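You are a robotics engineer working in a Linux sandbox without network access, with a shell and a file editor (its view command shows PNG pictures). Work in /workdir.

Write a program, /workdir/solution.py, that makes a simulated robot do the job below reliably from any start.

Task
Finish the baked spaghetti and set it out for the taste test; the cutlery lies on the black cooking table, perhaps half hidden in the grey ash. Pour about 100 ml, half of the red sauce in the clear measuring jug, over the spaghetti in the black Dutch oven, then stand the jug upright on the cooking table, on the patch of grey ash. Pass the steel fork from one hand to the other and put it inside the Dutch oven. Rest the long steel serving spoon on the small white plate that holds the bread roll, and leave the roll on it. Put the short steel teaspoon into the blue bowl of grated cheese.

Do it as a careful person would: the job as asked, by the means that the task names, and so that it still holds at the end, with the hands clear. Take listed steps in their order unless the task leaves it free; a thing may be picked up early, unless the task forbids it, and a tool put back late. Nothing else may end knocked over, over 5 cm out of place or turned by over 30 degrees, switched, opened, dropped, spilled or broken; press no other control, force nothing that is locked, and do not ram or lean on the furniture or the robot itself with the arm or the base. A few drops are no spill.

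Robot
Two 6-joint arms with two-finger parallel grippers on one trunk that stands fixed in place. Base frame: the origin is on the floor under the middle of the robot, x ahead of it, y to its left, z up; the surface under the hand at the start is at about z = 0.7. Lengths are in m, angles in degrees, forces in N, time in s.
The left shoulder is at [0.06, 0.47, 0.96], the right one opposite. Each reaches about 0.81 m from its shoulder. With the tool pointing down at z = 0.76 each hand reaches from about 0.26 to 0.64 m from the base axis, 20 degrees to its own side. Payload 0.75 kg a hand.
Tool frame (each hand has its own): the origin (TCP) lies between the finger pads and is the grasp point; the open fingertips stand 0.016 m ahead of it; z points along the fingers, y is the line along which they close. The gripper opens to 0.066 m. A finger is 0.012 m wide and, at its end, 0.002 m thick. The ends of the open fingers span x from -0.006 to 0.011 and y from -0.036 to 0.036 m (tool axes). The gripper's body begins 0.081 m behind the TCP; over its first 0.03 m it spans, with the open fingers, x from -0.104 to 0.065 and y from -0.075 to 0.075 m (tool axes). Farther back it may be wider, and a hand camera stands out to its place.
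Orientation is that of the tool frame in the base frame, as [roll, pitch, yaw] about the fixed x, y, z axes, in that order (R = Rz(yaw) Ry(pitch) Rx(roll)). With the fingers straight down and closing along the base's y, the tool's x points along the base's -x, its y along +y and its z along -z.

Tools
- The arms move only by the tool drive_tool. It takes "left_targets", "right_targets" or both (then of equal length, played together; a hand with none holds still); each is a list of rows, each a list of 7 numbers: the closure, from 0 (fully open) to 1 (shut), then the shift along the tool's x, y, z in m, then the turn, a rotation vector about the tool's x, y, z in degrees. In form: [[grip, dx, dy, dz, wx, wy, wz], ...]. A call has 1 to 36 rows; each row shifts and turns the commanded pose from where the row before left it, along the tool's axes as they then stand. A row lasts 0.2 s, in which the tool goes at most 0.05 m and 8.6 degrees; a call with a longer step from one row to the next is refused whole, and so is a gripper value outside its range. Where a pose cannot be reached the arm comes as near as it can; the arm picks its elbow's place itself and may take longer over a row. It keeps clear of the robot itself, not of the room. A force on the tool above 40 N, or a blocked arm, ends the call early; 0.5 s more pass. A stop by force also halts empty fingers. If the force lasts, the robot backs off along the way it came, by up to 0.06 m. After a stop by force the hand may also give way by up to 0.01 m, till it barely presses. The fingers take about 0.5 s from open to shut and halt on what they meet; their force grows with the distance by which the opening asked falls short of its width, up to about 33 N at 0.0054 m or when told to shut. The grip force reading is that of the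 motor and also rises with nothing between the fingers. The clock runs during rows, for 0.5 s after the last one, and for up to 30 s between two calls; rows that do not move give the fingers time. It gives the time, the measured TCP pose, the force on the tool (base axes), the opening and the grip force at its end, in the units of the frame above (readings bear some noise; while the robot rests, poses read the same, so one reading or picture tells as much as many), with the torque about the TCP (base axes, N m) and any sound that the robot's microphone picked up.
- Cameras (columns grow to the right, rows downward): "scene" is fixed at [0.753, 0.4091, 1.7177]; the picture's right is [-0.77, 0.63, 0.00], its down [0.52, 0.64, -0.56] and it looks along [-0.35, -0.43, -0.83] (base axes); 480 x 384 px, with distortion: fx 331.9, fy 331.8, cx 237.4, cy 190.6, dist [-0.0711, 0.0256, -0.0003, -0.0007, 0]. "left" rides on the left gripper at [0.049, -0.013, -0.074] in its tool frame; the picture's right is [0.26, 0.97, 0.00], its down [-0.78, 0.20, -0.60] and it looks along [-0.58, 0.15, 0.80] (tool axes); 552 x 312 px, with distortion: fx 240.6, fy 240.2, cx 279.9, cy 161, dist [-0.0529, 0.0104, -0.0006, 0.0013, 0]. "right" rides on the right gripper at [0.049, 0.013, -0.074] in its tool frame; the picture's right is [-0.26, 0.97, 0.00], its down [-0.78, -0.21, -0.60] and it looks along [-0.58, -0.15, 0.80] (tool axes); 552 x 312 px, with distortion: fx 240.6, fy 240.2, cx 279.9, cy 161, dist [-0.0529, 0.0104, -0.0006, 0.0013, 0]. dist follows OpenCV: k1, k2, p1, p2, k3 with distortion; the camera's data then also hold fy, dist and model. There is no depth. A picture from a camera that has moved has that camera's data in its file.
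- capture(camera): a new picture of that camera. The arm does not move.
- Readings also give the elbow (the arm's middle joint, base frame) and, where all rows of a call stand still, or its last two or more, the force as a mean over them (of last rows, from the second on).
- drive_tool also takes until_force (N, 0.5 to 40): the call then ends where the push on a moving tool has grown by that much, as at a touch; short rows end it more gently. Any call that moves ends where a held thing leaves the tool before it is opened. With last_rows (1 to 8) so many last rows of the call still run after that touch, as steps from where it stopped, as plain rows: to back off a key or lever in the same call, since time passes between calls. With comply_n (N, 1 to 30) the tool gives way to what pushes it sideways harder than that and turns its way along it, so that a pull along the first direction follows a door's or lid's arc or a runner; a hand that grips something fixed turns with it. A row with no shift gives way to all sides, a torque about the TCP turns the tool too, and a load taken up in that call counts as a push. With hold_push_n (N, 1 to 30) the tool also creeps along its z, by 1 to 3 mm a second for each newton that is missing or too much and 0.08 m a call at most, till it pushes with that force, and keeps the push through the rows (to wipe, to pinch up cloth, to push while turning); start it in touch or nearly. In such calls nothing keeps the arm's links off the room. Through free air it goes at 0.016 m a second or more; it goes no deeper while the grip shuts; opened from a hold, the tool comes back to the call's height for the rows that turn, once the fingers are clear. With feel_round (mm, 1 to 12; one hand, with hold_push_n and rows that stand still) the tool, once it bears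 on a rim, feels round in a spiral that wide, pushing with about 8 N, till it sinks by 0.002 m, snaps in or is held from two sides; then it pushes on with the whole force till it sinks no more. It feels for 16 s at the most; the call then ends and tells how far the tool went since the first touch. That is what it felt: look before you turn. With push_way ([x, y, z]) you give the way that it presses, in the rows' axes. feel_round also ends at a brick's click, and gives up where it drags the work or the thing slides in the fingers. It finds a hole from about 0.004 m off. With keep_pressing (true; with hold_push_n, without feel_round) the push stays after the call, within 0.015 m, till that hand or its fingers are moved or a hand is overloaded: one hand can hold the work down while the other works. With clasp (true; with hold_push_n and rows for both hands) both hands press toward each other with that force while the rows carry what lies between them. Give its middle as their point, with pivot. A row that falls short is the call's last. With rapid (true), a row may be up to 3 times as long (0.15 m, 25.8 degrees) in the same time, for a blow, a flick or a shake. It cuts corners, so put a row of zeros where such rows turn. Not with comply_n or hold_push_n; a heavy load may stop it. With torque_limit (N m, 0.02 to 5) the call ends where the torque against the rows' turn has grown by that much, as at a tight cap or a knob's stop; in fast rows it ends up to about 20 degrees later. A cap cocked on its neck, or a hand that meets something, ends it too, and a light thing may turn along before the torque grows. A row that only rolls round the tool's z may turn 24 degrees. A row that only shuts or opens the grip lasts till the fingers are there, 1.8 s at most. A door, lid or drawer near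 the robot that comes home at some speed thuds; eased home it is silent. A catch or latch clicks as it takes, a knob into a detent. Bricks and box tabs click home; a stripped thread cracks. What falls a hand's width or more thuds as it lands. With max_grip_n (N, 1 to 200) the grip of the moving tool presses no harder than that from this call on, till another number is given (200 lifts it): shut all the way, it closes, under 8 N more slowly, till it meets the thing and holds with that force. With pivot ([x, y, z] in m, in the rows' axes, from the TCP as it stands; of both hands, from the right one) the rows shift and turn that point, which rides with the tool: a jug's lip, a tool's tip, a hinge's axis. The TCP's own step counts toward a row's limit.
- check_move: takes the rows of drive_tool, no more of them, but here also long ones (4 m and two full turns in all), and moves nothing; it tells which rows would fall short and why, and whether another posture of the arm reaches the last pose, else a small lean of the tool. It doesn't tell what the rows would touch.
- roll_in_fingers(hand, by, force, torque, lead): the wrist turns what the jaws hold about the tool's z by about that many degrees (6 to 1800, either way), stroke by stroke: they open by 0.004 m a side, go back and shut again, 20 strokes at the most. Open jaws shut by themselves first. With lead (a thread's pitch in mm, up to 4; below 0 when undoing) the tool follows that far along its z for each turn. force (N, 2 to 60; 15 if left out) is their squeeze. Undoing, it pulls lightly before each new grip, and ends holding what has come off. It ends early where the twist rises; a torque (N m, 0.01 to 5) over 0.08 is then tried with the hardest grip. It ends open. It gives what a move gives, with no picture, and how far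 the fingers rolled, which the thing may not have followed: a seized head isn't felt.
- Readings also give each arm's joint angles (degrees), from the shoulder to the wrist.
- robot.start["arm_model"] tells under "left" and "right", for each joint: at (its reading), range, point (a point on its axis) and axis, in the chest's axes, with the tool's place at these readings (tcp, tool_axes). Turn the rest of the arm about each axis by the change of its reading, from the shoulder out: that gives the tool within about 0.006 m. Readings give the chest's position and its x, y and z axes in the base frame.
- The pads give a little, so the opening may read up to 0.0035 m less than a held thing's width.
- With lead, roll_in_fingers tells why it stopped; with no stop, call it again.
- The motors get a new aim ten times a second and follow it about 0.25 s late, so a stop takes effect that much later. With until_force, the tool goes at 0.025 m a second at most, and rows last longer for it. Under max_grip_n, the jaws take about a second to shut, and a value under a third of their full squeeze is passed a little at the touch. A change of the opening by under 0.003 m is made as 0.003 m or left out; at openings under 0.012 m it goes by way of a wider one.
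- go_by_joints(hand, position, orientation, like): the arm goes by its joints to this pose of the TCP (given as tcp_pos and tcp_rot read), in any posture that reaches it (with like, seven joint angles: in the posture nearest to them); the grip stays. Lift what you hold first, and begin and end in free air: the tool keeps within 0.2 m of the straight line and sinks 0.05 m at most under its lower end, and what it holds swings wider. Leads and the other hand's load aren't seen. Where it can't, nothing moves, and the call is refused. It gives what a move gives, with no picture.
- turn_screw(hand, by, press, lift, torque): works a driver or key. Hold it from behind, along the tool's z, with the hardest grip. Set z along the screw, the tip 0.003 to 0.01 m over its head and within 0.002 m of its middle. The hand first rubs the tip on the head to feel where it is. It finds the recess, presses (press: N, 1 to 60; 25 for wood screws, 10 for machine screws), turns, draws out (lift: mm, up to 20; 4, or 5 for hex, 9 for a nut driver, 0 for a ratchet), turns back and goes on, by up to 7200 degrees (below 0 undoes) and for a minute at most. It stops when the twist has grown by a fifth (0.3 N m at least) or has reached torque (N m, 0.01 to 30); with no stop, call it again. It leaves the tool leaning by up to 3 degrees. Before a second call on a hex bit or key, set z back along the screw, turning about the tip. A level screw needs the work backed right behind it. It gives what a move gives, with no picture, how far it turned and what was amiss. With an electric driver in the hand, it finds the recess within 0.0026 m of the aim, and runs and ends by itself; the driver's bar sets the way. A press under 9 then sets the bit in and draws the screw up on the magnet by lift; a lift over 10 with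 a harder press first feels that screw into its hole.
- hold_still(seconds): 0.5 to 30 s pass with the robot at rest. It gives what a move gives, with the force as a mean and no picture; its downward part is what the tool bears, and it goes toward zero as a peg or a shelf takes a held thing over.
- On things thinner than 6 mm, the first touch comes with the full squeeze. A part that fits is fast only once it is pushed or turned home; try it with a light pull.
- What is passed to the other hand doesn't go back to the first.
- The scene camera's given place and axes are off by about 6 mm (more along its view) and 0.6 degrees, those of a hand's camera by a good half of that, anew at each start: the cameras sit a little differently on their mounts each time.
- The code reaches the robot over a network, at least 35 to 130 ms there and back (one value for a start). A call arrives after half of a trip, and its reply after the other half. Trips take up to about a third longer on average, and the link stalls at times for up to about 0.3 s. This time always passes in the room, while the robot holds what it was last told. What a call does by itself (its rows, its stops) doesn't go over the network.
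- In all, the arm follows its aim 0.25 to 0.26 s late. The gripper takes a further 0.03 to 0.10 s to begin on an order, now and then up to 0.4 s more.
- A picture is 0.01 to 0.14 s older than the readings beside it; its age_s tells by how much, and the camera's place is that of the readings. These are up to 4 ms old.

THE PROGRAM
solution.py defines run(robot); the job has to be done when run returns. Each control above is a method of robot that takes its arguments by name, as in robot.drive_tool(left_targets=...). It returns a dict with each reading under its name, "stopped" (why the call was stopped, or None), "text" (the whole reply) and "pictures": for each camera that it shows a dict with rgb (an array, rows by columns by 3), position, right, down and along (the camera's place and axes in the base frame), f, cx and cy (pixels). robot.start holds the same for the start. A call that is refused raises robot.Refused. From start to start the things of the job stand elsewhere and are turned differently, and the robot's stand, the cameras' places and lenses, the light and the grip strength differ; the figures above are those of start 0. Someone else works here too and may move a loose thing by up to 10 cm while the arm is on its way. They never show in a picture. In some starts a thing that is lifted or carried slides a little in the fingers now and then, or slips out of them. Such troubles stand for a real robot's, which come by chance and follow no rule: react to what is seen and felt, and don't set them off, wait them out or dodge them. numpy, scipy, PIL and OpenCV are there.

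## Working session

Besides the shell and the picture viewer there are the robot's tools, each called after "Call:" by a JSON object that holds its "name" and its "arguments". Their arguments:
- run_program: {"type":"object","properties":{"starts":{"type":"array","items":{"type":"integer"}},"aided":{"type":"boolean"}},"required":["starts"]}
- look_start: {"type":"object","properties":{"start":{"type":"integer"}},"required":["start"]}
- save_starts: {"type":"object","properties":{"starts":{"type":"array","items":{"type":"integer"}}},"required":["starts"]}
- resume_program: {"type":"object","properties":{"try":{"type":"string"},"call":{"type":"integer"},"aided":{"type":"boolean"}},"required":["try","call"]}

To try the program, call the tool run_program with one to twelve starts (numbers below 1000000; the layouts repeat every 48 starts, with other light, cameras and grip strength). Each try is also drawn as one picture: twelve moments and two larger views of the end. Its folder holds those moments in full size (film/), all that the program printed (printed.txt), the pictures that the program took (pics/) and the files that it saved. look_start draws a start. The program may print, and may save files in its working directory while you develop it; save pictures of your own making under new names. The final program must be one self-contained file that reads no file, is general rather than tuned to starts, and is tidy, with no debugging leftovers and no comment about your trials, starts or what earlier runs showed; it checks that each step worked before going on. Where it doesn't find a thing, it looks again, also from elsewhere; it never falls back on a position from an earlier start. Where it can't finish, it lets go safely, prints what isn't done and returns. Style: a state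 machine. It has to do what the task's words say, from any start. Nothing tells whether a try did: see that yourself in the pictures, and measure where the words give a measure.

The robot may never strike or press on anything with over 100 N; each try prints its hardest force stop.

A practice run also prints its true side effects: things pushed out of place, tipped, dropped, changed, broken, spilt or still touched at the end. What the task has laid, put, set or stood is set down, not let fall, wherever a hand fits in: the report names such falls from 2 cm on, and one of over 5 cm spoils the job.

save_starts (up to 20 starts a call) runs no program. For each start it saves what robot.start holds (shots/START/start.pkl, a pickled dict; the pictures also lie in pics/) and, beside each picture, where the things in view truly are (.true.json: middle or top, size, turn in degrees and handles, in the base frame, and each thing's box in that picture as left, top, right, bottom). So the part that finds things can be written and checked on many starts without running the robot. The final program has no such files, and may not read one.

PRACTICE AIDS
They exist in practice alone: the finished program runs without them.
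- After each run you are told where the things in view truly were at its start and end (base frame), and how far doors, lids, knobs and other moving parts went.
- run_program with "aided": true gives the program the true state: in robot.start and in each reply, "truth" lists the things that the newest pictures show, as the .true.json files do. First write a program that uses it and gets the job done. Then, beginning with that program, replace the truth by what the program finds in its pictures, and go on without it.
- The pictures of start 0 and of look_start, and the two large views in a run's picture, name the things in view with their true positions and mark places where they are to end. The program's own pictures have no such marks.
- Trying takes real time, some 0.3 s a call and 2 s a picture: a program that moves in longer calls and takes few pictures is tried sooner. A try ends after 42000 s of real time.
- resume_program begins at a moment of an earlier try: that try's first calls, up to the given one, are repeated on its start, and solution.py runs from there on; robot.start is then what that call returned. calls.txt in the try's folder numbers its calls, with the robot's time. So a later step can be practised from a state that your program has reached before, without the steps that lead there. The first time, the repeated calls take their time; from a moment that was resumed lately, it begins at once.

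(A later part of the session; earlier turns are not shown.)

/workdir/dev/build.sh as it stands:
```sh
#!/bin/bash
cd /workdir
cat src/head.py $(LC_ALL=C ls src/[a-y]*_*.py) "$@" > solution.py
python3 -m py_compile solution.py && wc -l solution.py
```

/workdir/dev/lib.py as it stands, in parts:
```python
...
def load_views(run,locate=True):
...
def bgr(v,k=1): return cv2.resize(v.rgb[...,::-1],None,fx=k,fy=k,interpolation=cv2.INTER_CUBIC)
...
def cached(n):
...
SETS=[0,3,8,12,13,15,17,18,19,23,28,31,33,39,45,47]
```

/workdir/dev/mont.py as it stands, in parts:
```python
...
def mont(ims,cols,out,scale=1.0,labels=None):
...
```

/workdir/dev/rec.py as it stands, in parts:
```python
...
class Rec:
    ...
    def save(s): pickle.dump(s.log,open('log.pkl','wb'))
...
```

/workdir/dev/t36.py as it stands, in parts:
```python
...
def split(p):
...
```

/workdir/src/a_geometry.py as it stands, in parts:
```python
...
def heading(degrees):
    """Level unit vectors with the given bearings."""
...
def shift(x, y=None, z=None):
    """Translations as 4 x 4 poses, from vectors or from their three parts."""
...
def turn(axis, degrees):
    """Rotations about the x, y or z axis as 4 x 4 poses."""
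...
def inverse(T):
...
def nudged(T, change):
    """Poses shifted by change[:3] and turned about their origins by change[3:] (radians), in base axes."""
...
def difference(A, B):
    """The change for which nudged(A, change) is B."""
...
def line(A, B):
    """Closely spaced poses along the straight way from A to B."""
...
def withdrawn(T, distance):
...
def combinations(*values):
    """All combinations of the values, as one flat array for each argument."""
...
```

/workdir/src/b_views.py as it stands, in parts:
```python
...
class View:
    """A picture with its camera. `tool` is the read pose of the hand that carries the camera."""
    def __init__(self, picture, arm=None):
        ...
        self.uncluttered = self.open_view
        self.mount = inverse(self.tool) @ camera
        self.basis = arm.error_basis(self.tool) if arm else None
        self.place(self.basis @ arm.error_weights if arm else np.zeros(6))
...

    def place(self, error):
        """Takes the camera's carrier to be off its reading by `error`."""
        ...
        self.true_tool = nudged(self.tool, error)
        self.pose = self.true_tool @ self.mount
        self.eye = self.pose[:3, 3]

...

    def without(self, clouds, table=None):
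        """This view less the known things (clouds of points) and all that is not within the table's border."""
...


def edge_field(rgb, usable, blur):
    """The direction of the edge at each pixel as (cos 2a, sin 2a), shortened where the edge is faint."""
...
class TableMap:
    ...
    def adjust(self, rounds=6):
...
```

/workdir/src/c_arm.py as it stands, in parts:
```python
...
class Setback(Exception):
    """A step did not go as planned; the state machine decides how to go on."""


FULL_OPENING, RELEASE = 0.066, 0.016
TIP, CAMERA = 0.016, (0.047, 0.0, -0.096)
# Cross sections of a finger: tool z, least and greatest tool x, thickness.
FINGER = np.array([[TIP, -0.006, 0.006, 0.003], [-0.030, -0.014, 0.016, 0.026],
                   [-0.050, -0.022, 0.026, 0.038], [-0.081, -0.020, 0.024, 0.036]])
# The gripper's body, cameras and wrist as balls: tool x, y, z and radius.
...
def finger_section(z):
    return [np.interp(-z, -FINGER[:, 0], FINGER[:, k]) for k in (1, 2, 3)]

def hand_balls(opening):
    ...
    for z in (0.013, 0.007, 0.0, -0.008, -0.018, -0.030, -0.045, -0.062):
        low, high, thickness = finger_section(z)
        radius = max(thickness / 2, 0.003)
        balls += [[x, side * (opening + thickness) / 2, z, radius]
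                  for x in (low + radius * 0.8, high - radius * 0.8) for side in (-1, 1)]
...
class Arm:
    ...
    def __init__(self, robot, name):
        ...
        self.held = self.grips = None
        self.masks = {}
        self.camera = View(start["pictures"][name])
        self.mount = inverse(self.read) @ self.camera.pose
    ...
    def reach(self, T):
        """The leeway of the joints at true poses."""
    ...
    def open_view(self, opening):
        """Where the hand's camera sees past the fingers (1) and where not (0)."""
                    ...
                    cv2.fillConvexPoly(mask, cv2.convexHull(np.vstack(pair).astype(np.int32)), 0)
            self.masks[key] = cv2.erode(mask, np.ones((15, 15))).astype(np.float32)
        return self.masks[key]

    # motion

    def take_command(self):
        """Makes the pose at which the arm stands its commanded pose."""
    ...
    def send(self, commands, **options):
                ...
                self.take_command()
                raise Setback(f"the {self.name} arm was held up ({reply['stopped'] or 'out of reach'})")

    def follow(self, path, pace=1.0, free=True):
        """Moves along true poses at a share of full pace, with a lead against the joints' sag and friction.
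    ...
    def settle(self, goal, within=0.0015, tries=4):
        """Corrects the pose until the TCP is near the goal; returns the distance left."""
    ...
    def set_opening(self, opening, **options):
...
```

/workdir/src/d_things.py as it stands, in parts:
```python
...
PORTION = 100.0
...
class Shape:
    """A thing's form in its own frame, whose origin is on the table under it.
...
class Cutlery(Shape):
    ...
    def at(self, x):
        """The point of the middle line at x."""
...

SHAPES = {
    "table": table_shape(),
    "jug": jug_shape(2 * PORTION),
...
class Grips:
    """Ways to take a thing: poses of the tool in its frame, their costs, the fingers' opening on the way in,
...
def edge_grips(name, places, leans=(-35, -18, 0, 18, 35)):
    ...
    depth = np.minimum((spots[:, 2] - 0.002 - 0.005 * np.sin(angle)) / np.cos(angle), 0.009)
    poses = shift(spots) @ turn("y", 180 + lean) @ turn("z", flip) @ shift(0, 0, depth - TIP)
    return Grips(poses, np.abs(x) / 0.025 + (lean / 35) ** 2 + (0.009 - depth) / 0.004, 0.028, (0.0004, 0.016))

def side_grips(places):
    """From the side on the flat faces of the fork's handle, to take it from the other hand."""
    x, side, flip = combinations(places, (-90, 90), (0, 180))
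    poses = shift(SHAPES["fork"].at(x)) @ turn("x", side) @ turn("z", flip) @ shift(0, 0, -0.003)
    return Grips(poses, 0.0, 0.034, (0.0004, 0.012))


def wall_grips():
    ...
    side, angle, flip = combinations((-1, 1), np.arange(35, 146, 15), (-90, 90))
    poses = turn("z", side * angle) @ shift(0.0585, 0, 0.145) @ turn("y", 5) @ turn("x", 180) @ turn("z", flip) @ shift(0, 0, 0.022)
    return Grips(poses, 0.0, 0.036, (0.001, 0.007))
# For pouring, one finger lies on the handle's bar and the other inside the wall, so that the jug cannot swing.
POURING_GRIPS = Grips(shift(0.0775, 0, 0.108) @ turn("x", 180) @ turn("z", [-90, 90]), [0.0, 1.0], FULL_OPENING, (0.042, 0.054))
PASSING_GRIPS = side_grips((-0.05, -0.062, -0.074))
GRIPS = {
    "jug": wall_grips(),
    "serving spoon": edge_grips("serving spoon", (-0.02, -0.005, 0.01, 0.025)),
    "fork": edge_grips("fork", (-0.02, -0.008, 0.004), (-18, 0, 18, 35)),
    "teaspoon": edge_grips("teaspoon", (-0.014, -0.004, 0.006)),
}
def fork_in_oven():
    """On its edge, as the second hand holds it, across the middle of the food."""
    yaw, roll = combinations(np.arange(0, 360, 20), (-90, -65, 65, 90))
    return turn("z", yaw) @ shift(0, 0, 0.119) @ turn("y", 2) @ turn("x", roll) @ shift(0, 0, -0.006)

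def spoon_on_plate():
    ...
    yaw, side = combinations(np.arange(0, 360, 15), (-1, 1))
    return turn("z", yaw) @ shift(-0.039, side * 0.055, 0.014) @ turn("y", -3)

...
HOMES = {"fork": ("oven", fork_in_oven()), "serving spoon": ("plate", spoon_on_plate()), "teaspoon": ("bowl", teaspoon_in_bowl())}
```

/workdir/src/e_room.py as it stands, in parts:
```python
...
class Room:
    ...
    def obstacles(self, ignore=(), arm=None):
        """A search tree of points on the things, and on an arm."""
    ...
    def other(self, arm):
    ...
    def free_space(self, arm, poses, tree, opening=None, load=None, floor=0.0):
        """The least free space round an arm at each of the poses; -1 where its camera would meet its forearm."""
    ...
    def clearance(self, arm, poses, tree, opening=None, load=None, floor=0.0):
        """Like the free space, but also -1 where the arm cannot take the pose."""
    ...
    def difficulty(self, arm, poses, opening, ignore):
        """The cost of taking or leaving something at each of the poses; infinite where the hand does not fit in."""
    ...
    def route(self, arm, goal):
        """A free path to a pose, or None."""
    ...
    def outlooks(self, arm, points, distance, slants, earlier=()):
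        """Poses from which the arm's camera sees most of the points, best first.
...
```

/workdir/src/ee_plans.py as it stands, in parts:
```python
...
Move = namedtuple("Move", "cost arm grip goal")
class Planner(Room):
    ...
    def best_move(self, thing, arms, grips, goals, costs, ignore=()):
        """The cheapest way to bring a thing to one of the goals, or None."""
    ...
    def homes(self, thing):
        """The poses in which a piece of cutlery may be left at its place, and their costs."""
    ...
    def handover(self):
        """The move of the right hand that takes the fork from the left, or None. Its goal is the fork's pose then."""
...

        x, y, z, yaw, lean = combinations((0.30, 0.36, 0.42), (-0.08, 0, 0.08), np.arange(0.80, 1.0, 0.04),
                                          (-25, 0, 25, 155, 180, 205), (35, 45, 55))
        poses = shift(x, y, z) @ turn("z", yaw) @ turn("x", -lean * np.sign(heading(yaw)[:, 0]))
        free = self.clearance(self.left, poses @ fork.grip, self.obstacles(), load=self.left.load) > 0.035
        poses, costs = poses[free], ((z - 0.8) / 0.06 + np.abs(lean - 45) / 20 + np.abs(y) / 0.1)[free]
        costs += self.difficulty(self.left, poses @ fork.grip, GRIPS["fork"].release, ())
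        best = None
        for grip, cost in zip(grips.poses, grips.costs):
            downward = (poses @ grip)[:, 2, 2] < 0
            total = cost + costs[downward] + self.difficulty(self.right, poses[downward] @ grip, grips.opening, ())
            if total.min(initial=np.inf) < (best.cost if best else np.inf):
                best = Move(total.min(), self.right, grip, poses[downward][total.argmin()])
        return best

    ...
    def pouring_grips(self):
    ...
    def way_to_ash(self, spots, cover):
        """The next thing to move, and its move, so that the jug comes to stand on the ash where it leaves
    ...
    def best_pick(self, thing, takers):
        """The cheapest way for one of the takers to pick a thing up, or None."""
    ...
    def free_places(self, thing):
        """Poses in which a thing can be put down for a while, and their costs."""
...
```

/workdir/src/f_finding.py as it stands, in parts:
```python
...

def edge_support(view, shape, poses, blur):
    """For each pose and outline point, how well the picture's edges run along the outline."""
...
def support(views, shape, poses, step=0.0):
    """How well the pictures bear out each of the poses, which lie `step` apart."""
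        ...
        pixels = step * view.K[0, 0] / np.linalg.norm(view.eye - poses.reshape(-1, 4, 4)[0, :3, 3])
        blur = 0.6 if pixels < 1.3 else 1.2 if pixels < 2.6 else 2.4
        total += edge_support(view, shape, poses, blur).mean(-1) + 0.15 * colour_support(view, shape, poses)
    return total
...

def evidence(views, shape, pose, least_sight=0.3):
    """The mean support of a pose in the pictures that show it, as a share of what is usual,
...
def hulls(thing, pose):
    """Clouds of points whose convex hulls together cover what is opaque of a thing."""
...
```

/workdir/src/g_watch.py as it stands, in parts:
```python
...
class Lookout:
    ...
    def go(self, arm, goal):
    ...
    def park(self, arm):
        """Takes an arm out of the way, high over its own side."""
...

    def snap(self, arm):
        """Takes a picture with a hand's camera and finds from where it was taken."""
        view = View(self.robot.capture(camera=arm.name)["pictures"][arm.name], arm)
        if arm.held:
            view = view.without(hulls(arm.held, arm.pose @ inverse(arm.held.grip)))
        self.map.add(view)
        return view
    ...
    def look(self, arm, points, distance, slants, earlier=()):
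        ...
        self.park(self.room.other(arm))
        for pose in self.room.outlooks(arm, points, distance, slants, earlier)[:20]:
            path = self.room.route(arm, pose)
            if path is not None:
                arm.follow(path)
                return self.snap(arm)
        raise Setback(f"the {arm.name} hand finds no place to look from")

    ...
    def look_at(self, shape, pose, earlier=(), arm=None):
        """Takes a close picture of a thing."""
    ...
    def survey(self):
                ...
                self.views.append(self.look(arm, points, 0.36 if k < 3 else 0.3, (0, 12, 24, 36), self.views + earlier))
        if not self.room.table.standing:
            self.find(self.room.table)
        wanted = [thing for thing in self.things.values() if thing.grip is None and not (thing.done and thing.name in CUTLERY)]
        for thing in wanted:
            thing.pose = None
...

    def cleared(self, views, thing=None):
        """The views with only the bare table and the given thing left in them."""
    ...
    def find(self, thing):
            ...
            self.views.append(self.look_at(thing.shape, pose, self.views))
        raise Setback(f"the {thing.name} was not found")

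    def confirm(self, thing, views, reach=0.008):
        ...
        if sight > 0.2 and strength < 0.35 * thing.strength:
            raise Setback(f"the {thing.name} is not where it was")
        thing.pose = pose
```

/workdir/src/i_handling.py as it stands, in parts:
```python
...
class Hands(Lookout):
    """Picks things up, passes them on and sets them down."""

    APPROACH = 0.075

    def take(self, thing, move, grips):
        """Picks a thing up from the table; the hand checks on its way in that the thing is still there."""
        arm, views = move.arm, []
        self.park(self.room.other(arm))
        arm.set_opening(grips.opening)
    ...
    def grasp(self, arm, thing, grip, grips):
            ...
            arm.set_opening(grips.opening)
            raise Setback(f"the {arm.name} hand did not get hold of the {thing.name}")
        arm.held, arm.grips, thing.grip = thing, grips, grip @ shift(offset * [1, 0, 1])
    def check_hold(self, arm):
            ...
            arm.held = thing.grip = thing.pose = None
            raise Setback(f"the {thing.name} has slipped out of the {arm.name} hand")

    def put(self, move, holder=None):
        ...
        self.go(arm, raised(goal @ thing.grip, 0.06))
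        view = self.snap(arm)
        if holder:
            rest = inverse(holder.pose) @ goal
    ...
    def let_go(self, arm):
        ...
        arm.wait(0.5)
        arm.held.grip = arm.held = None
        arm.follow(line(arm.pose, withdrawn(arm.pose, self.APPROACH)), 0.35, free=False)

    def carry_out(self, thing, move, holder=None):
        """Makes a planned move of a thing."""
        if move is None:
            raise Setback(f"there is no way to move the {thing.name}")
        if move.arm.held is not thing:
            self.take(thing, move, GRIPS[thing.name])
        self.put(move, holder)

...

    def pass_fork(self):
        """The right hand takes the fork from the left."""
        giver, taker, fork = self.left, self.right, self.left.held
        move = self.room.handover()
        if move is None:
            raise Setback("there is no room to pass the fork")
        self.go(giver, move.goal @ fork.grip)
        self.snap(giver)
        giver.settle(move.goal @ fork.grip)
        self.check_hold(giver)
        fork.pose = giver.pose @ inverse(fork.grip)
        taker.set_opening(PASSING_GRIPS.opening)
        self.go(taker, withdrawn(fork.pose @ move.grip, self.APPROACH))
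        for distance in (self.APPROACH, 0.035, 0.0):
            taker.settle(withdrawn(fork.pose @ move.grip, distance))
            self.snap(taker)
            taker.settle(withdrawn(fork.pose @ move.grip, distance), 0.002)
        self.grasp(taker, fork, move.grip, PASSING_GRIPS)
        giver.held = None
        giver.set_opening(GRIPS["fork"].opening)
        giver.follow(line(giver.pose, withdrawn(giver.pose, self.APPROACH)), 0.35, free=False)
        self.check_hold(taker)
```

```bash
cd /workdir && cp -r src src_old2 && python3 - <<'E'
def sub(p,*pairs):
    s=open(p).read()
    for a,b in pairs:
        assert s.count(a)==1,(p,a,s.count(a))
        s=s.replace(a,b)
    open(p,'w').write(s)
sub('src/b_views.py',
('''        self.mount = inverse(self.tool) @ camera
''',''),
('''        self.pose = self.true_tool @ self.mount
''','''        self.pose = self.true_tool @ self.arm.mount if self.arm else self.true_tool
'''))
sub('src/c_arm.py',
('''# Cross sections of a finger: tool z, least and greatest tool x, thickness.
FINGER = np.array([[TIP, -0.006, 0.006, 0.003], [-0.030, -0.014, 0.016, 0.026],
                   [-0.050, -0.022, 0.026, 0.038], [-0.081, -0.020, 0.024, 0.036]])''',
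'''# Cross sections of a finger: tool z, least and greatest tool x, inner and outer face beyond half the opening.
FINGER = np.array([[TIP, -0.002, 0.007, 0.0, 0.004], [-0.030, -0.0183, 0.018, 0.0043, 0.024],
                   [-0.050, -0.025, 0.026, 0.006, 0.038], [-0.081, -0.020, 0.024, 0.006, 0.036]])
PAD = 0.0025'''),
('for k in (1, 2, 3)]','for k in range(1, 5)]'),
('''        low, high, thickness = finger_section(z)
        radius = max(thickness / 2, 0.003)
        balls += [[x, side * (opening + thickness) / 2, z, radius]''','''        low, high, inner, outer = finger_section(z)
        radius = max((outer - inner) / 2, 0.003)
        balls += [[x, side * (opening + inner + outer) / 2, z, radius]'''),
('''        self.masks = {}
''','''        self.masks, self.mask_margin = {}, 21
'''),
('''                    low, high, thickness = finger_section(z)
                    corners = [[x, side * (opening / 2 + y), z] for x in (low, high + 0.001) for y in (0, thickness + 0.002)]''',
'''                    low, high, inner, outer = finger_section(z)
                    corners = [[x, side * (opening / 2 + y), z] for x in (low, high) for y in (inner, outer)]'''),
('np.ones((15, 15))).astype(np.float32)','np.ones((self.mask_margin,) * 2)).astype(np.float32)'),
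('''    # motion
''','''    def remount(self, offset):
        """Corrects the camera's place, given by how much the fingers seem to be off theirs."""
        self.mount = shift(-offset) @ self.mount
        self.masks, self.mask_margin = {}, 7

    # motion
'''))
sub('src/d_things.py',
('''SHAPES = {
''','''def finger_shape():
    """The edges of the open fingers that a hand's camera sees, in the tool frame."""
    edges = np.array([[[0.007, 0.004, TIP], [0.0153, 0.0164, -0.02]], [[0.007, 0, TIP], [-0.0021, 0, TIP]],
                      [[-0.0021, 0, TIP], [-0.0183, 0.0043, -0.03]]]) + [0, FULL_OPENING / 2, 0]
    edges = np.vstack([edges, edges * [1, -1, 1]])
    return Shape(edges, edges.reshape(-1, 3), 0.8, step=0.0012)


SHAPES = {
    "fingers": finger_shape(),
'''),
('''@ shift(0, 0, depth - TIP)''','''@ shift(-PAD, 0, depth - TIP)'''),
('''def side_grips(places):
    """From the side on the flat faces of the fork's handle, to take it from the other hand."""
    x, side, flip = combinations(places, (-90, 90), (0, 180))
    poses = shift(SHAPES["fork"].at(x)) @ turn("x", side) @ turn("z", flip) @ shift(0, 0, -0.003)
    return Grips(poses, 0.0, 0.034, (0.0004, 0.012))
''','''def back_grips():
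    """From the back on the edges of the fork's handle, to take it from the other hand."""
    x, lean, flip = combinations((-0.042, -0.052, -0.062), (-25, -6, 15), (0, 180))
    poses = shift(SHAPES["fork"].at(x)) @ turn("y", lean) @ turn("z", flip) @ shift(-PAD, 0, 0.012 - TIP)
    return Grips(poses, np.abs(x + 0.042) / 0.02 + ((lean + 6) / 25) ** 2, 0.044, (0.003, 0.016))
'''),
('''@ turn("z", flip) @ shift(0, 0, 0.022)''','''@ turn("z", flip) @ shift(-PAD, 0, 0.022)'''),
('''POURING_GRIPS = Grips(shift(0.0775, 0, 0.108) @ turn("x", 180) @ turn("z", [-90, 90]), [0.0, 1.0], FULL_OPENING, (0.042, 0.054))
PASSING_GRIPS = side_grips((-0.05, -0.062, -0.074))''','''POURING_GRIPS = Grips(shift(0.0775, 0, 0.108) @ turn("x", 180) @ turn("z", [-90, 90]) @ shift(-PAD, 0, 0),
                      [0.0, 1.0], FULL_OPENING, (0.042, 0.054))
PASSING_GRIPS = back_grips()'''),
('''(-0.02, -0.005, 0.01, 0.025))''','''(-0.036, -0.02, -0.004, 0.012, 0.036))'''),
('''    """On its edge, as the second hand holds it, across the middle of the food."""
    yaw, roll = combinations(np.arange(0, 360, 20), (-90, -65, 65, 90))
    return turn("z", yaw) @ shift(0, 0, 0.119) @ turn("y", 2) @ turn("x", roll) @ shift(0, 0, -0.006)''',
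'''    """Back up, as the second hand holds it, across the middle of the food."""
    yaw, along = combinations(np.arange(0, 360, 20), (0.0, 0.012))
    return turn("z", yaw) @ shift(along, 0, 0.109) @ turn("y", -3) @ turn("x", 180) @ shift(0, 0, -0.0125)'''),
('''shift(-0.039, side * 0.055, 0.014) @ turn("y", -3)''','''shift(-0.014, side * 0.054, 0.015)'''))
sub('src/ee_plans.py',
('''        x, y, z, yaw, lean = combinations((0.30, 0.36, 0.42), (-0.08, 0, 0.08), np.arange(0.80, 1.0, 0.04),
                                          (-25, 0, 25, 155, 180, 205), (35, 45, 55))
        poses = shift(x, y, z) @ turn("z", yaw) @ turn("x", -lean * np.sign(heading(yaw)[:, 0]))
        free = self.clearance(self.left, poses @ fork.grip, self.obstacles(), load=self.left.load) > 0.035
        poses, costs = poses[free], ((z - 0.8) / 0.06 + np.abs(lean - 45) / 20 + np.abs(y) / 0.1)[free]
''','''        x, y, z, yaw, roll = combinations((0.32, 0.38, 0.44), (-0.06, 0.03, 0.12), np.arange(0.86, 1.08, 0.04),
                                          (-20, 0, 20, 160, 180, 200), (80, 95))
        poses = shift(x, y, z) @ turn("z", yaw) @ turn("x", -roll * np.sign(heading(yaw)[:, 0]))
        free = self.clearance(self.left, poses @ fork.grip, self.obstacles(), load=self.left.load) > 0.035
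        poses, costs = poses[free], ((z - 0.86) / 0.06 + np.abs(y - 0.03) / 0.1 + np.abs(x - 0.38) / 0.1)[free]
'''),
('''        best = None
        for grip, cost in zip(grips.poses, grips.costs):
            downward = (poses @ grip)[:, 2, 2] < 0
            total = cost + costs[downward] + self.difficulty(self.right, poses[downward] @ grip, grips.opening, ())
            if total.min(initial=np.inf) < (best.cost if best else np.inf):
                best = Move(total.min(), self.right, grip, poses[downward][total.argmin()])
''','''        best, tree = None, self.obstacles()
        for grip, cost in zip(grips.poses, grips.costs):
            total = cost + costs + self.difficulty(self.right, poses @ grip, grips.opening, ())
            total[self.free_space(self.right, poses @ grip, tree, grips.opening) < 0.035] = np.inf
            if total.min(initial=np.inf) < (best.cost if best else np.inf):
                best = Move(total.min(), self.right, grip, poses[total.argmin()])
'''))
sub('src/f_finding.py',
('''def evidence(''','''def refine_freely(views, shape, pose, about, spread):
    """The best pose near the given one in space. `spread` tells by how much the thing may well have
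    shifted (m) along the axes of the frame `about` and turned (degrees) round them."""
    spread = np.r_[spread[:3], np.radians(spread[3:])]
    chance, best, size = np.random.default_rng(0), np.zeros((1, 6)), 1.0
    for count in (2400, 800, 600, 400, 400, 400):
        changes = np.vstack([best, best[np.arange(count) % len(best)] + size * chance.standard_normal((count, 6))])
        poses = about @ nudged(np.eye(4), changes * spread) @ inverse(about) @ pose
        scores = support(views, shape, poses, 0.4 * size * spread[:3].max()) - 0.004 * len(views) * (changes ** 2).sum(1)
        best, size = changes[np.argsort(-scores)[:count // 60]], size * 0.5
    return poses[scores.argmax()]


def finger_offset(views):
    """By how much the open fingers seem to be off their place, in the pictures of one hand's camera."""
    view = copy.copy(views[0])
    view.fields = {blur: np.mean([edge_field(other.rgb, np.float32(1), blur) for other in views], 0) for blur in BLURS}
    seen = refine_freely([view], SHAPES["fingers"], view.true_tool, view.true_tool, (0.005, 0.005, 0.006, 0, 0, 0))
    return (inverse(view.true_tool) @ seen)[:3, 3]


def evidence('''),
('''        blur = 0.6 if pixels < 1.3 else 1.2 if pixels < 2.6 else 2.4
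''','''        blur = BLURS[np.searchsorted((1.3, 2.6), pixels)]
'''),
('''def edge_support(''','''BLURS = (0.6, 1.2, 2.4)


def edge_support('''))
E
cat > dev/t42.py <<'E'
from lib import *
o=[]
for n in SETS:
    V,T,arms=cached(n)
    for name in ('left','right'): t=time.time();o.append(finger_offset([v for v in V if v.name==name][:5]))
print(np.array(o).T*1e3,time.time()-t)
V,T,arms=cached(23);ims=[]
for name in ('left','right'):
    W=[v for v in V if v.name==name];a=arms[name];a.remount(finger_offset(W));im=bgr(W[0]);m=a.open_view(.066);im[cv2.morphologyEx(m,cv2.MORPH_GRADIENT,np.ones((2,2)))>0]=(0,255,0);ims.append(im)
log,arms,V,M=load_views('012_start23',False)
for name,k in (('left',46),('right',77)):
    W=[v for v in V if v.name==name];a=arms[name];a.remount(finger_offset(W[:5]));v=[v for v in W if v.k==k][0];im=bgr(v);m=a.open_view(.006 if k==46 else .0023);im[cv2.morphologyEx(m,cv2.MORPH_GRADIENT,np.ones((2,2)))>0]=(0,255,0);ims.append(im)
mont(ims,2,'dev/v.png',1.2)
E
export OMP_NUM_THREADS=1 OPENBLAS_NUM_THREADS=1; python3 dev/t42.py
```

```text
[[ 2.2  1.6 -1.1 -0.5  2.1  1.   0.1  1.1  0.1  3.3  1.1  3.8  4.1 -5.8  2.9  1.6 -1.7  0.4  0.7  1.4 -0.2 -1.8 -0.5 -0.8  5.3 -3.1 -2.9  2.5 -2.5 -0.1 -6.4 -3.2]
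 [-0.1  1.4 -0.1 -2.7 -0.6 -0.2 -0.9 -2.6 -3.1  0.6  2.1 -3.  -0.4 -1.3  0.9  6.4 -1.1  0.3 -2.3  7.2 -3.8 -0.2 -1.4 -3.3  1.8 -1.1 -1.   5.1 -3.5  2.1 -0.3  1.3]
 [-2.2 -4.5 -0.2 -2.1 -3.5  2.7 -2.1  2.  -3.7  1.   0.8 -4.4 -0.2  3.7 -1.  -2.6 -1.7  4.6 -2.  -8.6 -1.1  1.9 -1.   0.  -6.9  7.   0.1 -6.4  9.6  3.6  3.6  5.4]] 0.17786121368408203
```

View /workdir/dev/v.png

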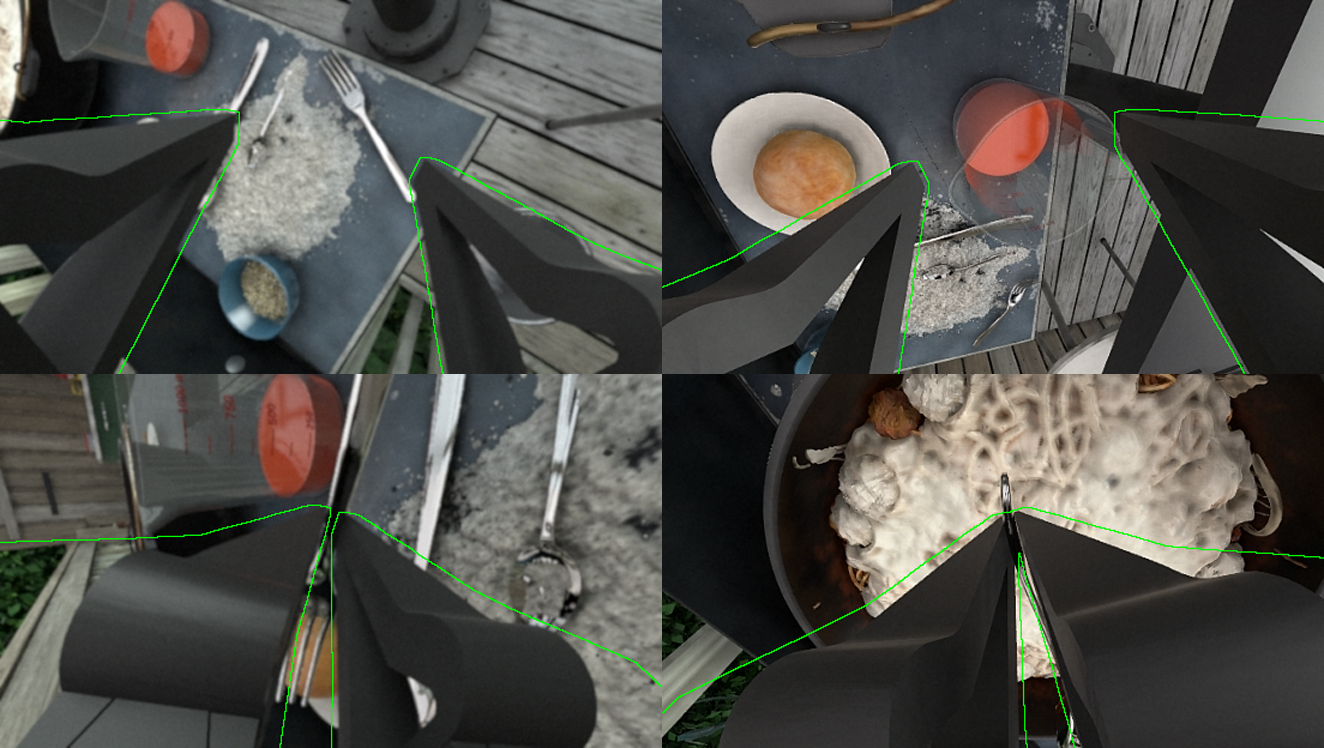

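```bash
cd /workdir && cat > dev/ed.py <<'E'
def sub(p,*pairs):
    s=open(p).read()
    for a,b in pairs:
        assert s.count(a)==1,(p,a,s.count(a))
        s=s.replace(a,b)
    open(p,'w').write(s)
E
python3 - <<'E'
import sys;sys.path.insert(0,'dev')
from ed import sub
sub('src/c_arm.py',
('''    """A step did not go as planned; the state machine decides how to go on."""
''','''    """A step did not go as planned; the state machine decides how to go on."""


class Surprise(Setback):
    """A setback which shows that things are not where they were taken to be."""
'''),
('''raise Setback(f"the {self.name} arm was held up''','''raise Surprise(f"the {self.name} arm was held up'''))
sub('src/g_watch.py',
('''    def snap(self, arm):
        """Takes a picture with a hand's camera and finds from where it was taken."""
        view = View(self.robot.capture(camera=arm.name)["pictures"][arm.name], arm)
        if arm.held:
            view = view.without(hulls(arm.held, arm.pose @ inverse(arm.held.grip)))
''','''    def snap(self, arm):
        """Takes a picture with a hand's camera and finds from where it was taken."""
        view = View(self.robot.capture(camera=arm.name)["pictures"][arm.name], arm)
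        view = view.without([cloud for hand in self.arms if hand.held
                             for cloud in hulls(hand.held, hand.pose @ inverse(hand.held.grip))])
'''),
('''        for pose in self.room.outlooks(arm, points, distance, slants, earlier)[:20]:
            path = self.room.route(arm, pose)
            if path is not None:
                arm.follow(path)
                return self.snap(arm)
''','''        for farther in (0, 0.08, 0.16):
            for pose in self.room.outlooks(arm, points, distance + farther, slants, earlier)[:12]:
                path = self.room.route(arm, pose)
                if path is not None:
                    arm.follow(path, 0.6 if arm.held else 1.0)
                    return self.snap(arm)
'''),
('''        if not self.room.table.standing:
            self.find(self.room.table)
''','''        if not self.room.table.standing:
            self.calibrate()
            self.find(self.room.table)
'''),
('''    def cleared(''','''    def calibrate(self):
        """Finds where each hand's camera truly sits, by where it sees the open fingers."""
        for arm in self.arms:
            own = [view for view in self.views if view.arm is arm]
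            arm.remount(finger_offset(own))
            for view in own:
                view.place(difference(view.tool, view.pose @ inverse(arm.mount)))
        self.map.adjust()

    def cleared('''),
('''raise Setback(f"the {thing.name} was not found")''','''raise Surprise(f"the {thing.name} was not found")'''),
('''raise Setback(f"the {thing.name} is not where it was")''','''raise Surprise(f"the {thing.name} is not where it was")'''))
sub('src/b_views.py',
('''    def without(self''','''    def whole(self):
        """This view with all that the fingers do not hide."""
        other = copy.copy(self)
        other.uncluttered, other.fields = self.open_view, {}
        return other

    def without(self'''))
s=open('src/i_handling.py').read()
a=s.index('    def pass_fork(self):')
s=s[:a]+'''    def pass_fork(self):
        """The right hand takes the fork from the left."""
        giver, taker, fork, views = self.left, self.right, self.left.held, []
        move = self.room.handover()
        if move is None:
            raise Setback("there is no room to pass the fork")
        self.go(giver, move.goal @ fork.grip)
        giver.settle(move.goal @ fork.grip, 0.004)
        self.inspect(giver)
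        fork.pose = expected = giver.pose @ inverse(fork.grip)
        taker.set_opening(PASSING_GRIPS.opening)
        self.go(taker, withdrawn(fork.pose @ move.grip, self.APPROACH))
        for distance in (self.APPROACH, 0.045, 0.02):
            taker.settle(withdrawn(fork.pose @ move.grip, distance), 0.003)
            views.append(self.snap(taker).whole())
            fork.pose = refine_freely(views, fork.shape, expected, giver.pose, (0.007, 0.006, 0.006, 2, 6, 2))
        taker.settle(fork.pose @ move.grip, 0.002)
        self.snap(taker)
        self.check_hold(giver)
        self.grasp(taker, fork, move.grip, PASSING_GRIPS)
        giver.held = None
        giver.set_opening(GRIPS["fork"].opening)
        self.back_off(giver)
        self.check_hold(taker)
        self.park(giver)
'''
open('src/i_handling.py','w').write(s)
sub('src/i_handling.py',
('''            raise Setback(f"the {arm.name} hand did not get hold of the {thing.name}")''','''            raise Setback(f"the {arm.name} hand did not get hold of the {thing.name}")'''),
('''raise Setback(f"the {thing.name} has slipped out of the {arm.name} hand")
''','''raise Surprise(f"the {thing.name} has slipped out of the {arm.name} hand")

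    def inspect(self, arm):
        """Takes a picture, and checks in it how the hand holds its piece of cutlery."""
        self.check_hold(arm)
        return self.snap(arm)
'''),
('''        view = self.snap(arm)
        if holder:''','''        view = self.inspect(arm)
        if holder:'''),
('''        arm.held.grip = arm.held = None
        arm.follow(line(arm.pose, withdrawn(arm.pose, self.APPROACH)), 0.35, free=False)
''','''        arm.held.grip = arm.held = None
        self.back_off(arm)

    def back_off(self, arm):
        """Draws an empty hand back along its fingers, as far as the arm reaches."""
        path = line(arm.pose, withdrawn(arm.pose, self.APPROACH))
        path = path[np.cumprod(arm.reach(path) > -2) > 0]
        if len(path) > 1:
            arm.follow(path, 0.35, free=False)
'''),
('''    APPROACH = 0.075
''','''    APPROACH = 0.075

    def __init__(self, robot):
        super().__init__(robot)
        self.sauce = 2 * PORTION
'''))
E
cat > src/j_job.py <<'E'


# ------------------------------------------------------------------ the job

class State(enum.Enum):
    """Each state's value is the name of the job's method that does its work and returns the next state."""

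    SURVEY = "survey"
    TAKE_JUG = "take_jug"
    POUR = "pour"
    STAND_JUG = "stand_jug"
    TAKE_FORK = "take_fork"
    PASS_FORK = "pass_fork"
    LAY_FORK = "lay_fork"
    LAY_SPOON = "lay_spoon"
    LAY_TEASPOON = "lay_teaspoon"
    REVIEW = "review"
    RECOVER = "recover"
    GIVE_UP = "give_up"
    END = None


class Job:
    MOST_VISITS = 9
    SAUCE_TOLERANCE = 8.0

    def __init__(self, robot):
        self.hands = Hands(robot)
        self.room, self.things, (self.left, self.right) = self.hands.room, self.hands.things, self.hands.arms
        self.jug, self.fork = self.things["jug"], self.things["fork"]
        self.keep = None
        self.poured = False
        self.setback = None

    def run(self):
        for arm in self.hands.arms:
            arm.take_command()
        state, visits = State.SURVEY, Counter()
        while state is not State.END:
            visits[state] += 1
            if visits[state] > self.MOST_VISITS:
                state = State.GIVE_UP
            try:
                state = getattr(self, state.value)()
            except (Setback, self.hands.robot.Refused) as setback:
                print(f"{state.name}: {setback}")
                self.setback, state = setback, State.END if state is State.GIVE_UP else State.RECOVER
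        undone = ["pouring the sauce"] * (not self.poured)
        undone += [f"placing the {name}" for name in ("jug", "fork", "serving spoon", "teaspoon") if not self.things[name].done]
        print("Not done: " + ", ".join(undone) if undone else "The job is done.")

    def next_step(self):
        """The first step that is still open."""
        if not self.poured:
            return State.POUR if self.right.held is self.jug and self.right.grips.widths == POURING_GRIPS.widths else State.TAKE_JUG
        if not self.jug.done:
            return State.STAND_JUG
        if not self.fork.done:
            return State.LAY_FORK if self.right.held is self.fork else State.PASS_FORK if self.left.held is self.fork else State.TAKE_FORK
        if not self.things["serving spoon"].done:
            return State.LAY_SPOON
        return State.REVIEW if self.things["teaspoon"].done else State.LAY_TEASPOON

    def survey(self):
        self.hands.survey()
        return self.next_step()

    def take_jug(self):
        takers = {self.right: self.room.pouring_grips()}
        move = self.room.best_pick(self.jug, takers) if self.jug.standing else None
        if move is None:
            self.hands.bring_within_reach(self.jug, takers)
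            return State.TAKE_JUG
        self.hands.take(self.jug, move, takers[self.right])
        return State.POUR

    def pour(self):
        pouring = Pouring(self.hands)
        self.hands.go(self.right, pouring.path([0])[0])
        try:
            pouring.measure()
            if self.keep is None:
                self.keep = self.hands.sauce - (PORTION + self.hands.sauce / 2) / 2
            for short in (6, 0, 0, 0, 0):
                if self.hands.sauce > self.keep + self.SAUCE_TOLERANCE:
                    pouring.pour_down_to(self.keep + short)
        finally:
            pouring.tip(0, 0.4)
        self.poured = self.hands.sauce <= self.keep + self.SAUCE_TOLERANCE
        return self.next_step()

    def stand_jug(self):
        if self.right.held is self.jug:
            self.hands.bring_within_reach(self.jug, {self.left: GRIPS["jug"]})
            self.hands.park(self.right)
            return State.STAND_JUG
        thing, move = self.room.way_to_ash(*self.hands.ash)
        self.hands.carry_out(thing, move)
        self.jug.done = thing is self.jug
        return self.next_step()

    def take_fork(self):
        takers = self.room.takers(self.fork)
        move = self.room.best_pick(self.fork, takers)
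        if move is None:
            self.hands.bring_within_reach(self.fork, takers)
            return State.TAKE_FORK
        self.hands.take(self.fork, move, takers[self.left])
        return State.PASS_FORK

    def pass_fork(self):
        self.hands.pass_fork()
        return State.LAY_FORK

    def lay(self, thing, grips):
        move = self.room.best_move(thing, self.hands.arms, grips, *self.room.homes(thing))
        if move is None:
            self.hands.bring_within_reach(thing, self.room.takers(thing))
        else:
            self.hands.carry_out(thing, move, self.things[HOMES[thing.name][0]])
            thing.done = True
            views = []
            for _ in range(2):
                views.append(self.hands.look_at(thing.shape, thing.pose, views, move.arm))
        return self.next_step()

    def lay_fork(self):
        return self.lay(self.fork, PASSING_GRIPS)

    def lay_spoon(self):
        return self.lay(self.things["serving spoon"], GRIPS["serving spoon"])

    def lay_teaspoon(self):
        return self.lay(self.things["teaspoon"], GRIPS["teaspoon"])

    def review(self):
        for arm in self.hands.arms:
            self.hands.park(arm)
        return State.END

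    def recover(self):
        for arm in self.hands.arms:
            if arm.held:
                self.hands.check_hold(arm)
        for arm in self.hands.arms:
            if not arm.held and arm.pose[2, 3] < 1.0:
                self.hands.back_off(arm)
        holding = any(arm.held for arm in self.hands.arms)
        return self.next_step() if holding and not isinstance(self.setback, Surprise) else State.SURVEY

    def give_up(self):
        for arm in self.hands.arms:
            if arm.held:
                self.hands.carry_out(arm.held, self.room.best_move(arm.held, [arm], arm.grips, *self.room.free_places(arm.held)))
            self.hands.park(arm)
        return State.END


def run(robot):
    Job(robot).run()
E
cat > dev/dbg.py <<'E'
import time,traceback
def run(robot):
    robot=Rec(robot);job=Job(robot);W=job.hands;robot.marks=[];t0=time.time()
    def mark(tag):
        robot.log.append(('mark',{},dict(tag=tag,things={k:(None if t.pose is None else t.pose.copy(),None if t.grip is None else t.grip.copy(),t.done) for k,t in W.things.items()},
            held=[a.held and a.held.name for a in W.arms],pose=[a.pose for a in W.arms],mount=[a.mount for a in W.arms],w=[a.error_weights for a in W.arms],table=W.room.table.pose,ash=W.ash,sauce=W.sauce)))
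    def hook(o,n):
        f=getattr(o,n)
        def g(*a,**k):
            mark('>'+n)
            r=f(*a,**k);mark('<'+n);return r
        setattr(o,n,g)
    for s in State:
        if s.value: hook(job,s.value)
    for n in ('take','put','grasp','let_go','inspect'): hook(W,n)
    snap=W.snap
    def snap2(arm):
        v=snap(arm);robot.log[-1][2]['placed']=(v.error.copy(),v.located,arm.mount.copy(),arm.mask_margin,arm.held and (arm.held.name,arm.held.grip.copy()));return v
    W.snap=snap2
    try: job.run()
    except Exception: print(traceback.format_exc()[-900:])
    finally:
        print(' '.join(''.join(w[:2] for w in r['tag'][1:].split('_')) for n,a,r in robot.log if n=='mark' and r['tag'][0]=='>' and r['tag'][1:] in [s.value for s in State]),f'left {W.sauce:.0f} keep {job.keep or 0:.0f}')
        robot.save()
E
dev/build.sh dev/rec.py dev/dbg.py; export OMP_NUM_THREADS=1 OPENBLAS_NUM_THREADS=1; python3 dev/t30.py 0 23 3 12
```

```text
2074 solution.py
 0 [2 3] pour2f0b270 mid:r0 aside ser:l1 ash10 cov1.00 fork1h4z0.94 ser:l7 tea:l1 12s
23 [2 5] pour2f0b270 mid:r0 ash12 cov1.00 fork3h4z0.94 ser:l9 tea:l3 3s
 3 [2 4] pour3f0b280 mid:r0 aside for:l3 ash7 cov1.00 fork0h4z0.94 ser:l7 tea:l1 11s
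12 [1 4] pour1f0b280 mid:r0 aside for:l2 aside tea:l1 ash8 cov1.00 fork1h4z0.94 ser:l9 tea:l0 18s
```

Call:
{"name": "run_program", "arguments": {"starts": [0,23,3], "aided": true}}

```text
start 0: the program ran to its end; ended at 390 s after 163 calls; force stops 0; side effects: none; picture: runs/016_start0/film.png
truly, at the start (base frame, m): measuring jug middle [0.263, -0.01, 0.772], turned -81.0 degrees; dutch oven middle [0.361, -0.349, 0.777], turned -74.0 degrees; cooking table coal spot top [0.4, 0.18, 0.7], turned -90.0 degrees; fork middle [0.284, 0.351, 0.711], turned -3.0 degrees; serving spoon middle [0.362, 0.163, 0.711], turned 14.0 degrees; bread plate middle [0.48, 0.0, 0.71], turned -90.0 degrees; teaspoon middle [0.28, 0.265, 0.707], turned 0.0 degrees; parmesan bowl middle [0.511, 0.356, 0.728], turned -50.0 degrees; cheesy meatball middle [0.332, -0.217, 0.799]; plain meatball middle [0.3, -0.227, 0.791]; cheesy meatball middle [0.276, -0.257, 0.801]; baked spaghetti serving middle [0.336, -0.24, 0.769]; baked spaghetti serving middle [0.394, -0.243, 0.767]; cheesy meatball middle [0.25, -0.279, 0.792]; baked spaghetti serving middle [0.288, -0.26, 0.768]; wire bail middle [0.453, -0.326, 0.835], turned to -0.0 degrees (shut 0.0, open 90.0)
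truly, at the end (base frame, m): measuring jug middle [0.469, 0.172, 0.772], turned 63.0 degrees; dutch oven middle [0.361, -0.349, 0.777], turned -74.0 degrees; cooking table coal spot top [0.4, 0.18, 0.7], turned -90.0 degrees; fork middle [0.318, 0.345, 0.711], turned 0.0 degrees; serving spoon middle [0.359, 0.188, 0.711], turned 45.0 degrees; bread plate middle [0.48, 0.0, 0.71], turned -90.0 degrees; teaspoon middle [0.28, 0.265, 0.707], turned 0.0 degrees; parmesan bowl middle [0.511, 0.356, 0.728], turned -50.0 degrees; cheesy meatball middle [0.324, -0.46, 0.787]; cheesy meatball middle [0.241, -0.396, 0.786]; plain meatball middle [0.391, -0.468, 0.787]; baked spaghetti serving middle [0.325, -0.449, 0.766]; wire bail middle [0.453, -0.326, 0.835], turned to -0.0 degrees (shut 0.0, open 90.0); baked spaghetti serving middle [0.259, -0.382, 0.768]; baked spaghetti serving middle [0.329, -0.381, 0.77]; cheesy meatball middle [0.25, -0.279, 0.792]
truly, parts that move: wire bail turns from 0 (shut) to 90 (open) degrees: -0 at the start, -0 to -0 on the way, -0 at the end
PASS_FORK: the left arm has no free way
PASS_FORK: the left arm has no free way
PASS_FORK: the left arm has no free way
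PASS_FORK: the left arm has no free way
PASS_FORK: the left arm has no free way
PASS_FORK: the left arm has no free way
PASS_FORK: the left arm has no free way
PASS_FORK: the left arm has no free way
PASS_FORK: the left arm has no free way
Not done: placing the fork, placing the serving spoon, placing the teaspoon
su taju po stju stju stju tafo pafo re pafo re pafo re pafo re pafo re pafo re pafo re pafo re pafo re giup left 112 keep 109

start 23: the program ran to its end; ended at 373 s after 173 calls; force stops 0; side effects: bread plate was pushed out of place; serving spoon is still touched; fork was let fall 2 cm into its place; picture: runs/016_start23/film.png
truly, at the start (base frame, m): measuring jug middle [0.365, -0.08, 0.772], turned 180.0 degrees; dutch oven middle [0.517, -0.354, 0.777], turned 94.0 degrees; cooking table coal spot top [0.5, 0.13, 0.7], turned -90.0 degrees; fork middle [0.369, 0.249, 0.711], turned -122.0 degrees; serving spoon middle [0.46, 0.06, 0.711], turned 0.0 degrees; bread plate middle [0.58, -0.05, 0.71], turned -90.0 degrees; teaspoon middle [0.419, 0.12, 0.707], turned 3.0 degrees; parmesan bowl middle [0.617, 0.226, 0.728], turned 8.0 degrees; wire bail middle [0.422, -0.358, 0.835], turned to -0.0 degrees (shut 0.0, open 90.0); cheesy meatball middle [0.399, -0.306, 0.79]; plain meatball middle [0.512, -0.231, 0.787]; baked spaghetti serving middle [0.42, -0.301, 0.763]; baked spaghetti serving middle [0.484, -0.251, 0.765]; baked spaghetti serving middle [0.408, -0.364, 0.768]; baked spaghetti serving middle [0.494, -0.312, 0.767]; cheesy meatball middle [0.576, -0.253, 0.787]
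truly, at the end (base frame, m): measuring jug middle [0.485, 0.218, 0.772], turned 59.0 degrees; dutch oven middle [0.517, -0.354, 0.777], turned 94.0 degrees; cooking table coal spot top [0.5, 0.13, 0.7], turned -90.0 degrees; fork middle [0.51, -0.359, 0.797], turned 176.0 degrees; serving spoon middle [0.525, -0.058, 0.763], turned -57.0 degrees; bread plate middle [0.62, -0.187, 0.716], turned -53.0 degrees; parmesan bowl middle [0.617, 0.226, 0.728], turned 8.0 degrees; plain meatball middle [0.512, -0.231, 0.787]; bread roll middle [0.622, -0.19, 0.736]; baked spaghetti serving middle [0.484, -0.251, 0.765]; cheesy meatball middle [0.576, -0.253, 0.787]; baked spaghetti serving middle [0.572, -0.264, 0.766]; baked spaghetti serving middle [0.494, -0.312, 0.767]; baked spaghetti serving middle [0.42, -0.301, 0.763]; cheesy meatball middle [0.399, -0.306, 0.79]; baked spaghetti serving middle [0.554, -0.33, 0.77]
truly, parts that move: wire bail turns from 0 (shut) to 90 (open) degrees: -0 at the start, -0 to -0 on the way, -0 at the end
LAY_SPOON: the plate is not where it was
SURVEY: the left hand finds no place to look from
LAY_SPOON: the left arm has no free way
LAY_SPOON: the left arm has no free way
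LAY_SPOON: the left arm has no free way
LAY_SPOON: the left arm has no free way
LAY_SPOON: the left arm has no free way
LAY_SPOON: the left arm has no free way
LAY_SPOON: the left arm has no free way
LAY_SPOON: the left arm has no free way
GIVE_UP: the left arm has no free way
Not done: placing the serving spoon, placing the teaspoon
su taju po stju stju tafo pafo lafo lasp re su re lasp re lasp re lasp re lasp re lasp re lasp re lasp re lasp giup left 111 keep 108

start 3: the program ran to its end; ended at 484 s after 203 calls; force stops 0; side effects: bread plate was pushed out of place; serving spoon is still touched; picture: runs/016_start3/film.png
truly, at the start (base frame, m): measuring jug middle [0.315, -0.03, 0.772], turned 180.0 degrees; dutch oven middle [0.452, -0.331, 0.777], turned 165.0 degrees; cooking table coal spot top [0.45, 0.18, 0.7], turned -90.0 degrees; fork middle [0.425, 0.31, 0.711], turned 85.0 degrees; serving spoon middle [0.41, 0.11, 0.711], turned 0.0 degrees; bread plate middle [0.53, 0.0, 0.71], turned -90.0 degrees; teaspoon middle [0.303, 0.242, 0.707], turned 30.0 degrees; parmesan bowl middle [0.531, 0.299, 0.728], turned -92.0 degrees; cheesy meatball middle [0.376, -0.242, 0.787]; cheesy meatball middle [0.473, -0.204, 0.786]; baked spaghetti serving middle [0.385, -0.249, 0.766]; plain meatball middle [0.334, -0.296, 0.787]; baked spaghetti serving middle [0.476, -0.227, 0.768]; baked spaghetti serving middle [0.441, -0.288, 0.77]; baked spaghetti serving middle [0.344, -0.328, 0.765]; bread roll middle [0.53, 0.0, 0.73]
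truly, at the end (base frame, m): measuring jug middle [0.446, 0.213, 0.772], turned 89.0 degrees; dutch oven middle [0.452, -0.331, 0.777], turned 165.0 degrees; fork middle [0.451, -0.333, 0.797], turned 179.0 degrees; serving spoon middle [0.487, -0.031, 0.767], turned -26.0 degrees; bread plate middle [0.548, -0.036, 0.71], turned -132.0 degrees; parmesan bowl middle [0.531, 0.299, 0.728], turned -92.0 degrees; bread roll middle [0.5, -0.077, 0.739]; cheesy meatball middle [0.473, -0.204, 0.786]; baked spaghetti serving middle [0.476, -0.227, 0.768]; cheesy meatball middle [0.376, -0.242, 0.787]; baked spaghetti serving middle [0.385, -0.249, 0.766]; baked spaghetti serving middle [0.537, -0.262, 0.765]; baked spaghetti serving middle [0.441, -0.288, 0.77]; cheesy meatball middle [0.569, -0.272, 0.792]; plain meatball middle [0.334, -0.296, 0.787]; baked spaghetti serving middle [0.495, -0.32, 0.771]
truly, parts that move: wire bail turns from 0 (shut) to 90 (open) degrees: -0 at the start, -0 to -0 on the way, -0 at the end
POUR: the sauce in the jug cannot be measured
LAY_SPOON: the plate is not where it was
SURVEY: the left hand finds no place to look from
LAY_SPOON: the left arm has no free way
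LAY_SPOON: the left arm has no free way
LAY_SPOON: the left arm has no free way
LAY_SPOON: the left arm has no free way
LAY_SPOON: the left arm has no free way
LAY_SPOON: the left arm has no free way
LAY_SPOON: the left arm has no free way
GIVE_UP: the left arm has no free way
Not done: placing the serving spoon, placing the teaspoon
su taju po re po stju stju stju tafo pafo lafo lasp re su re lasp re lasp re lasp re lasp re lasp re lasp re lasp giup left 76 keep 98
```

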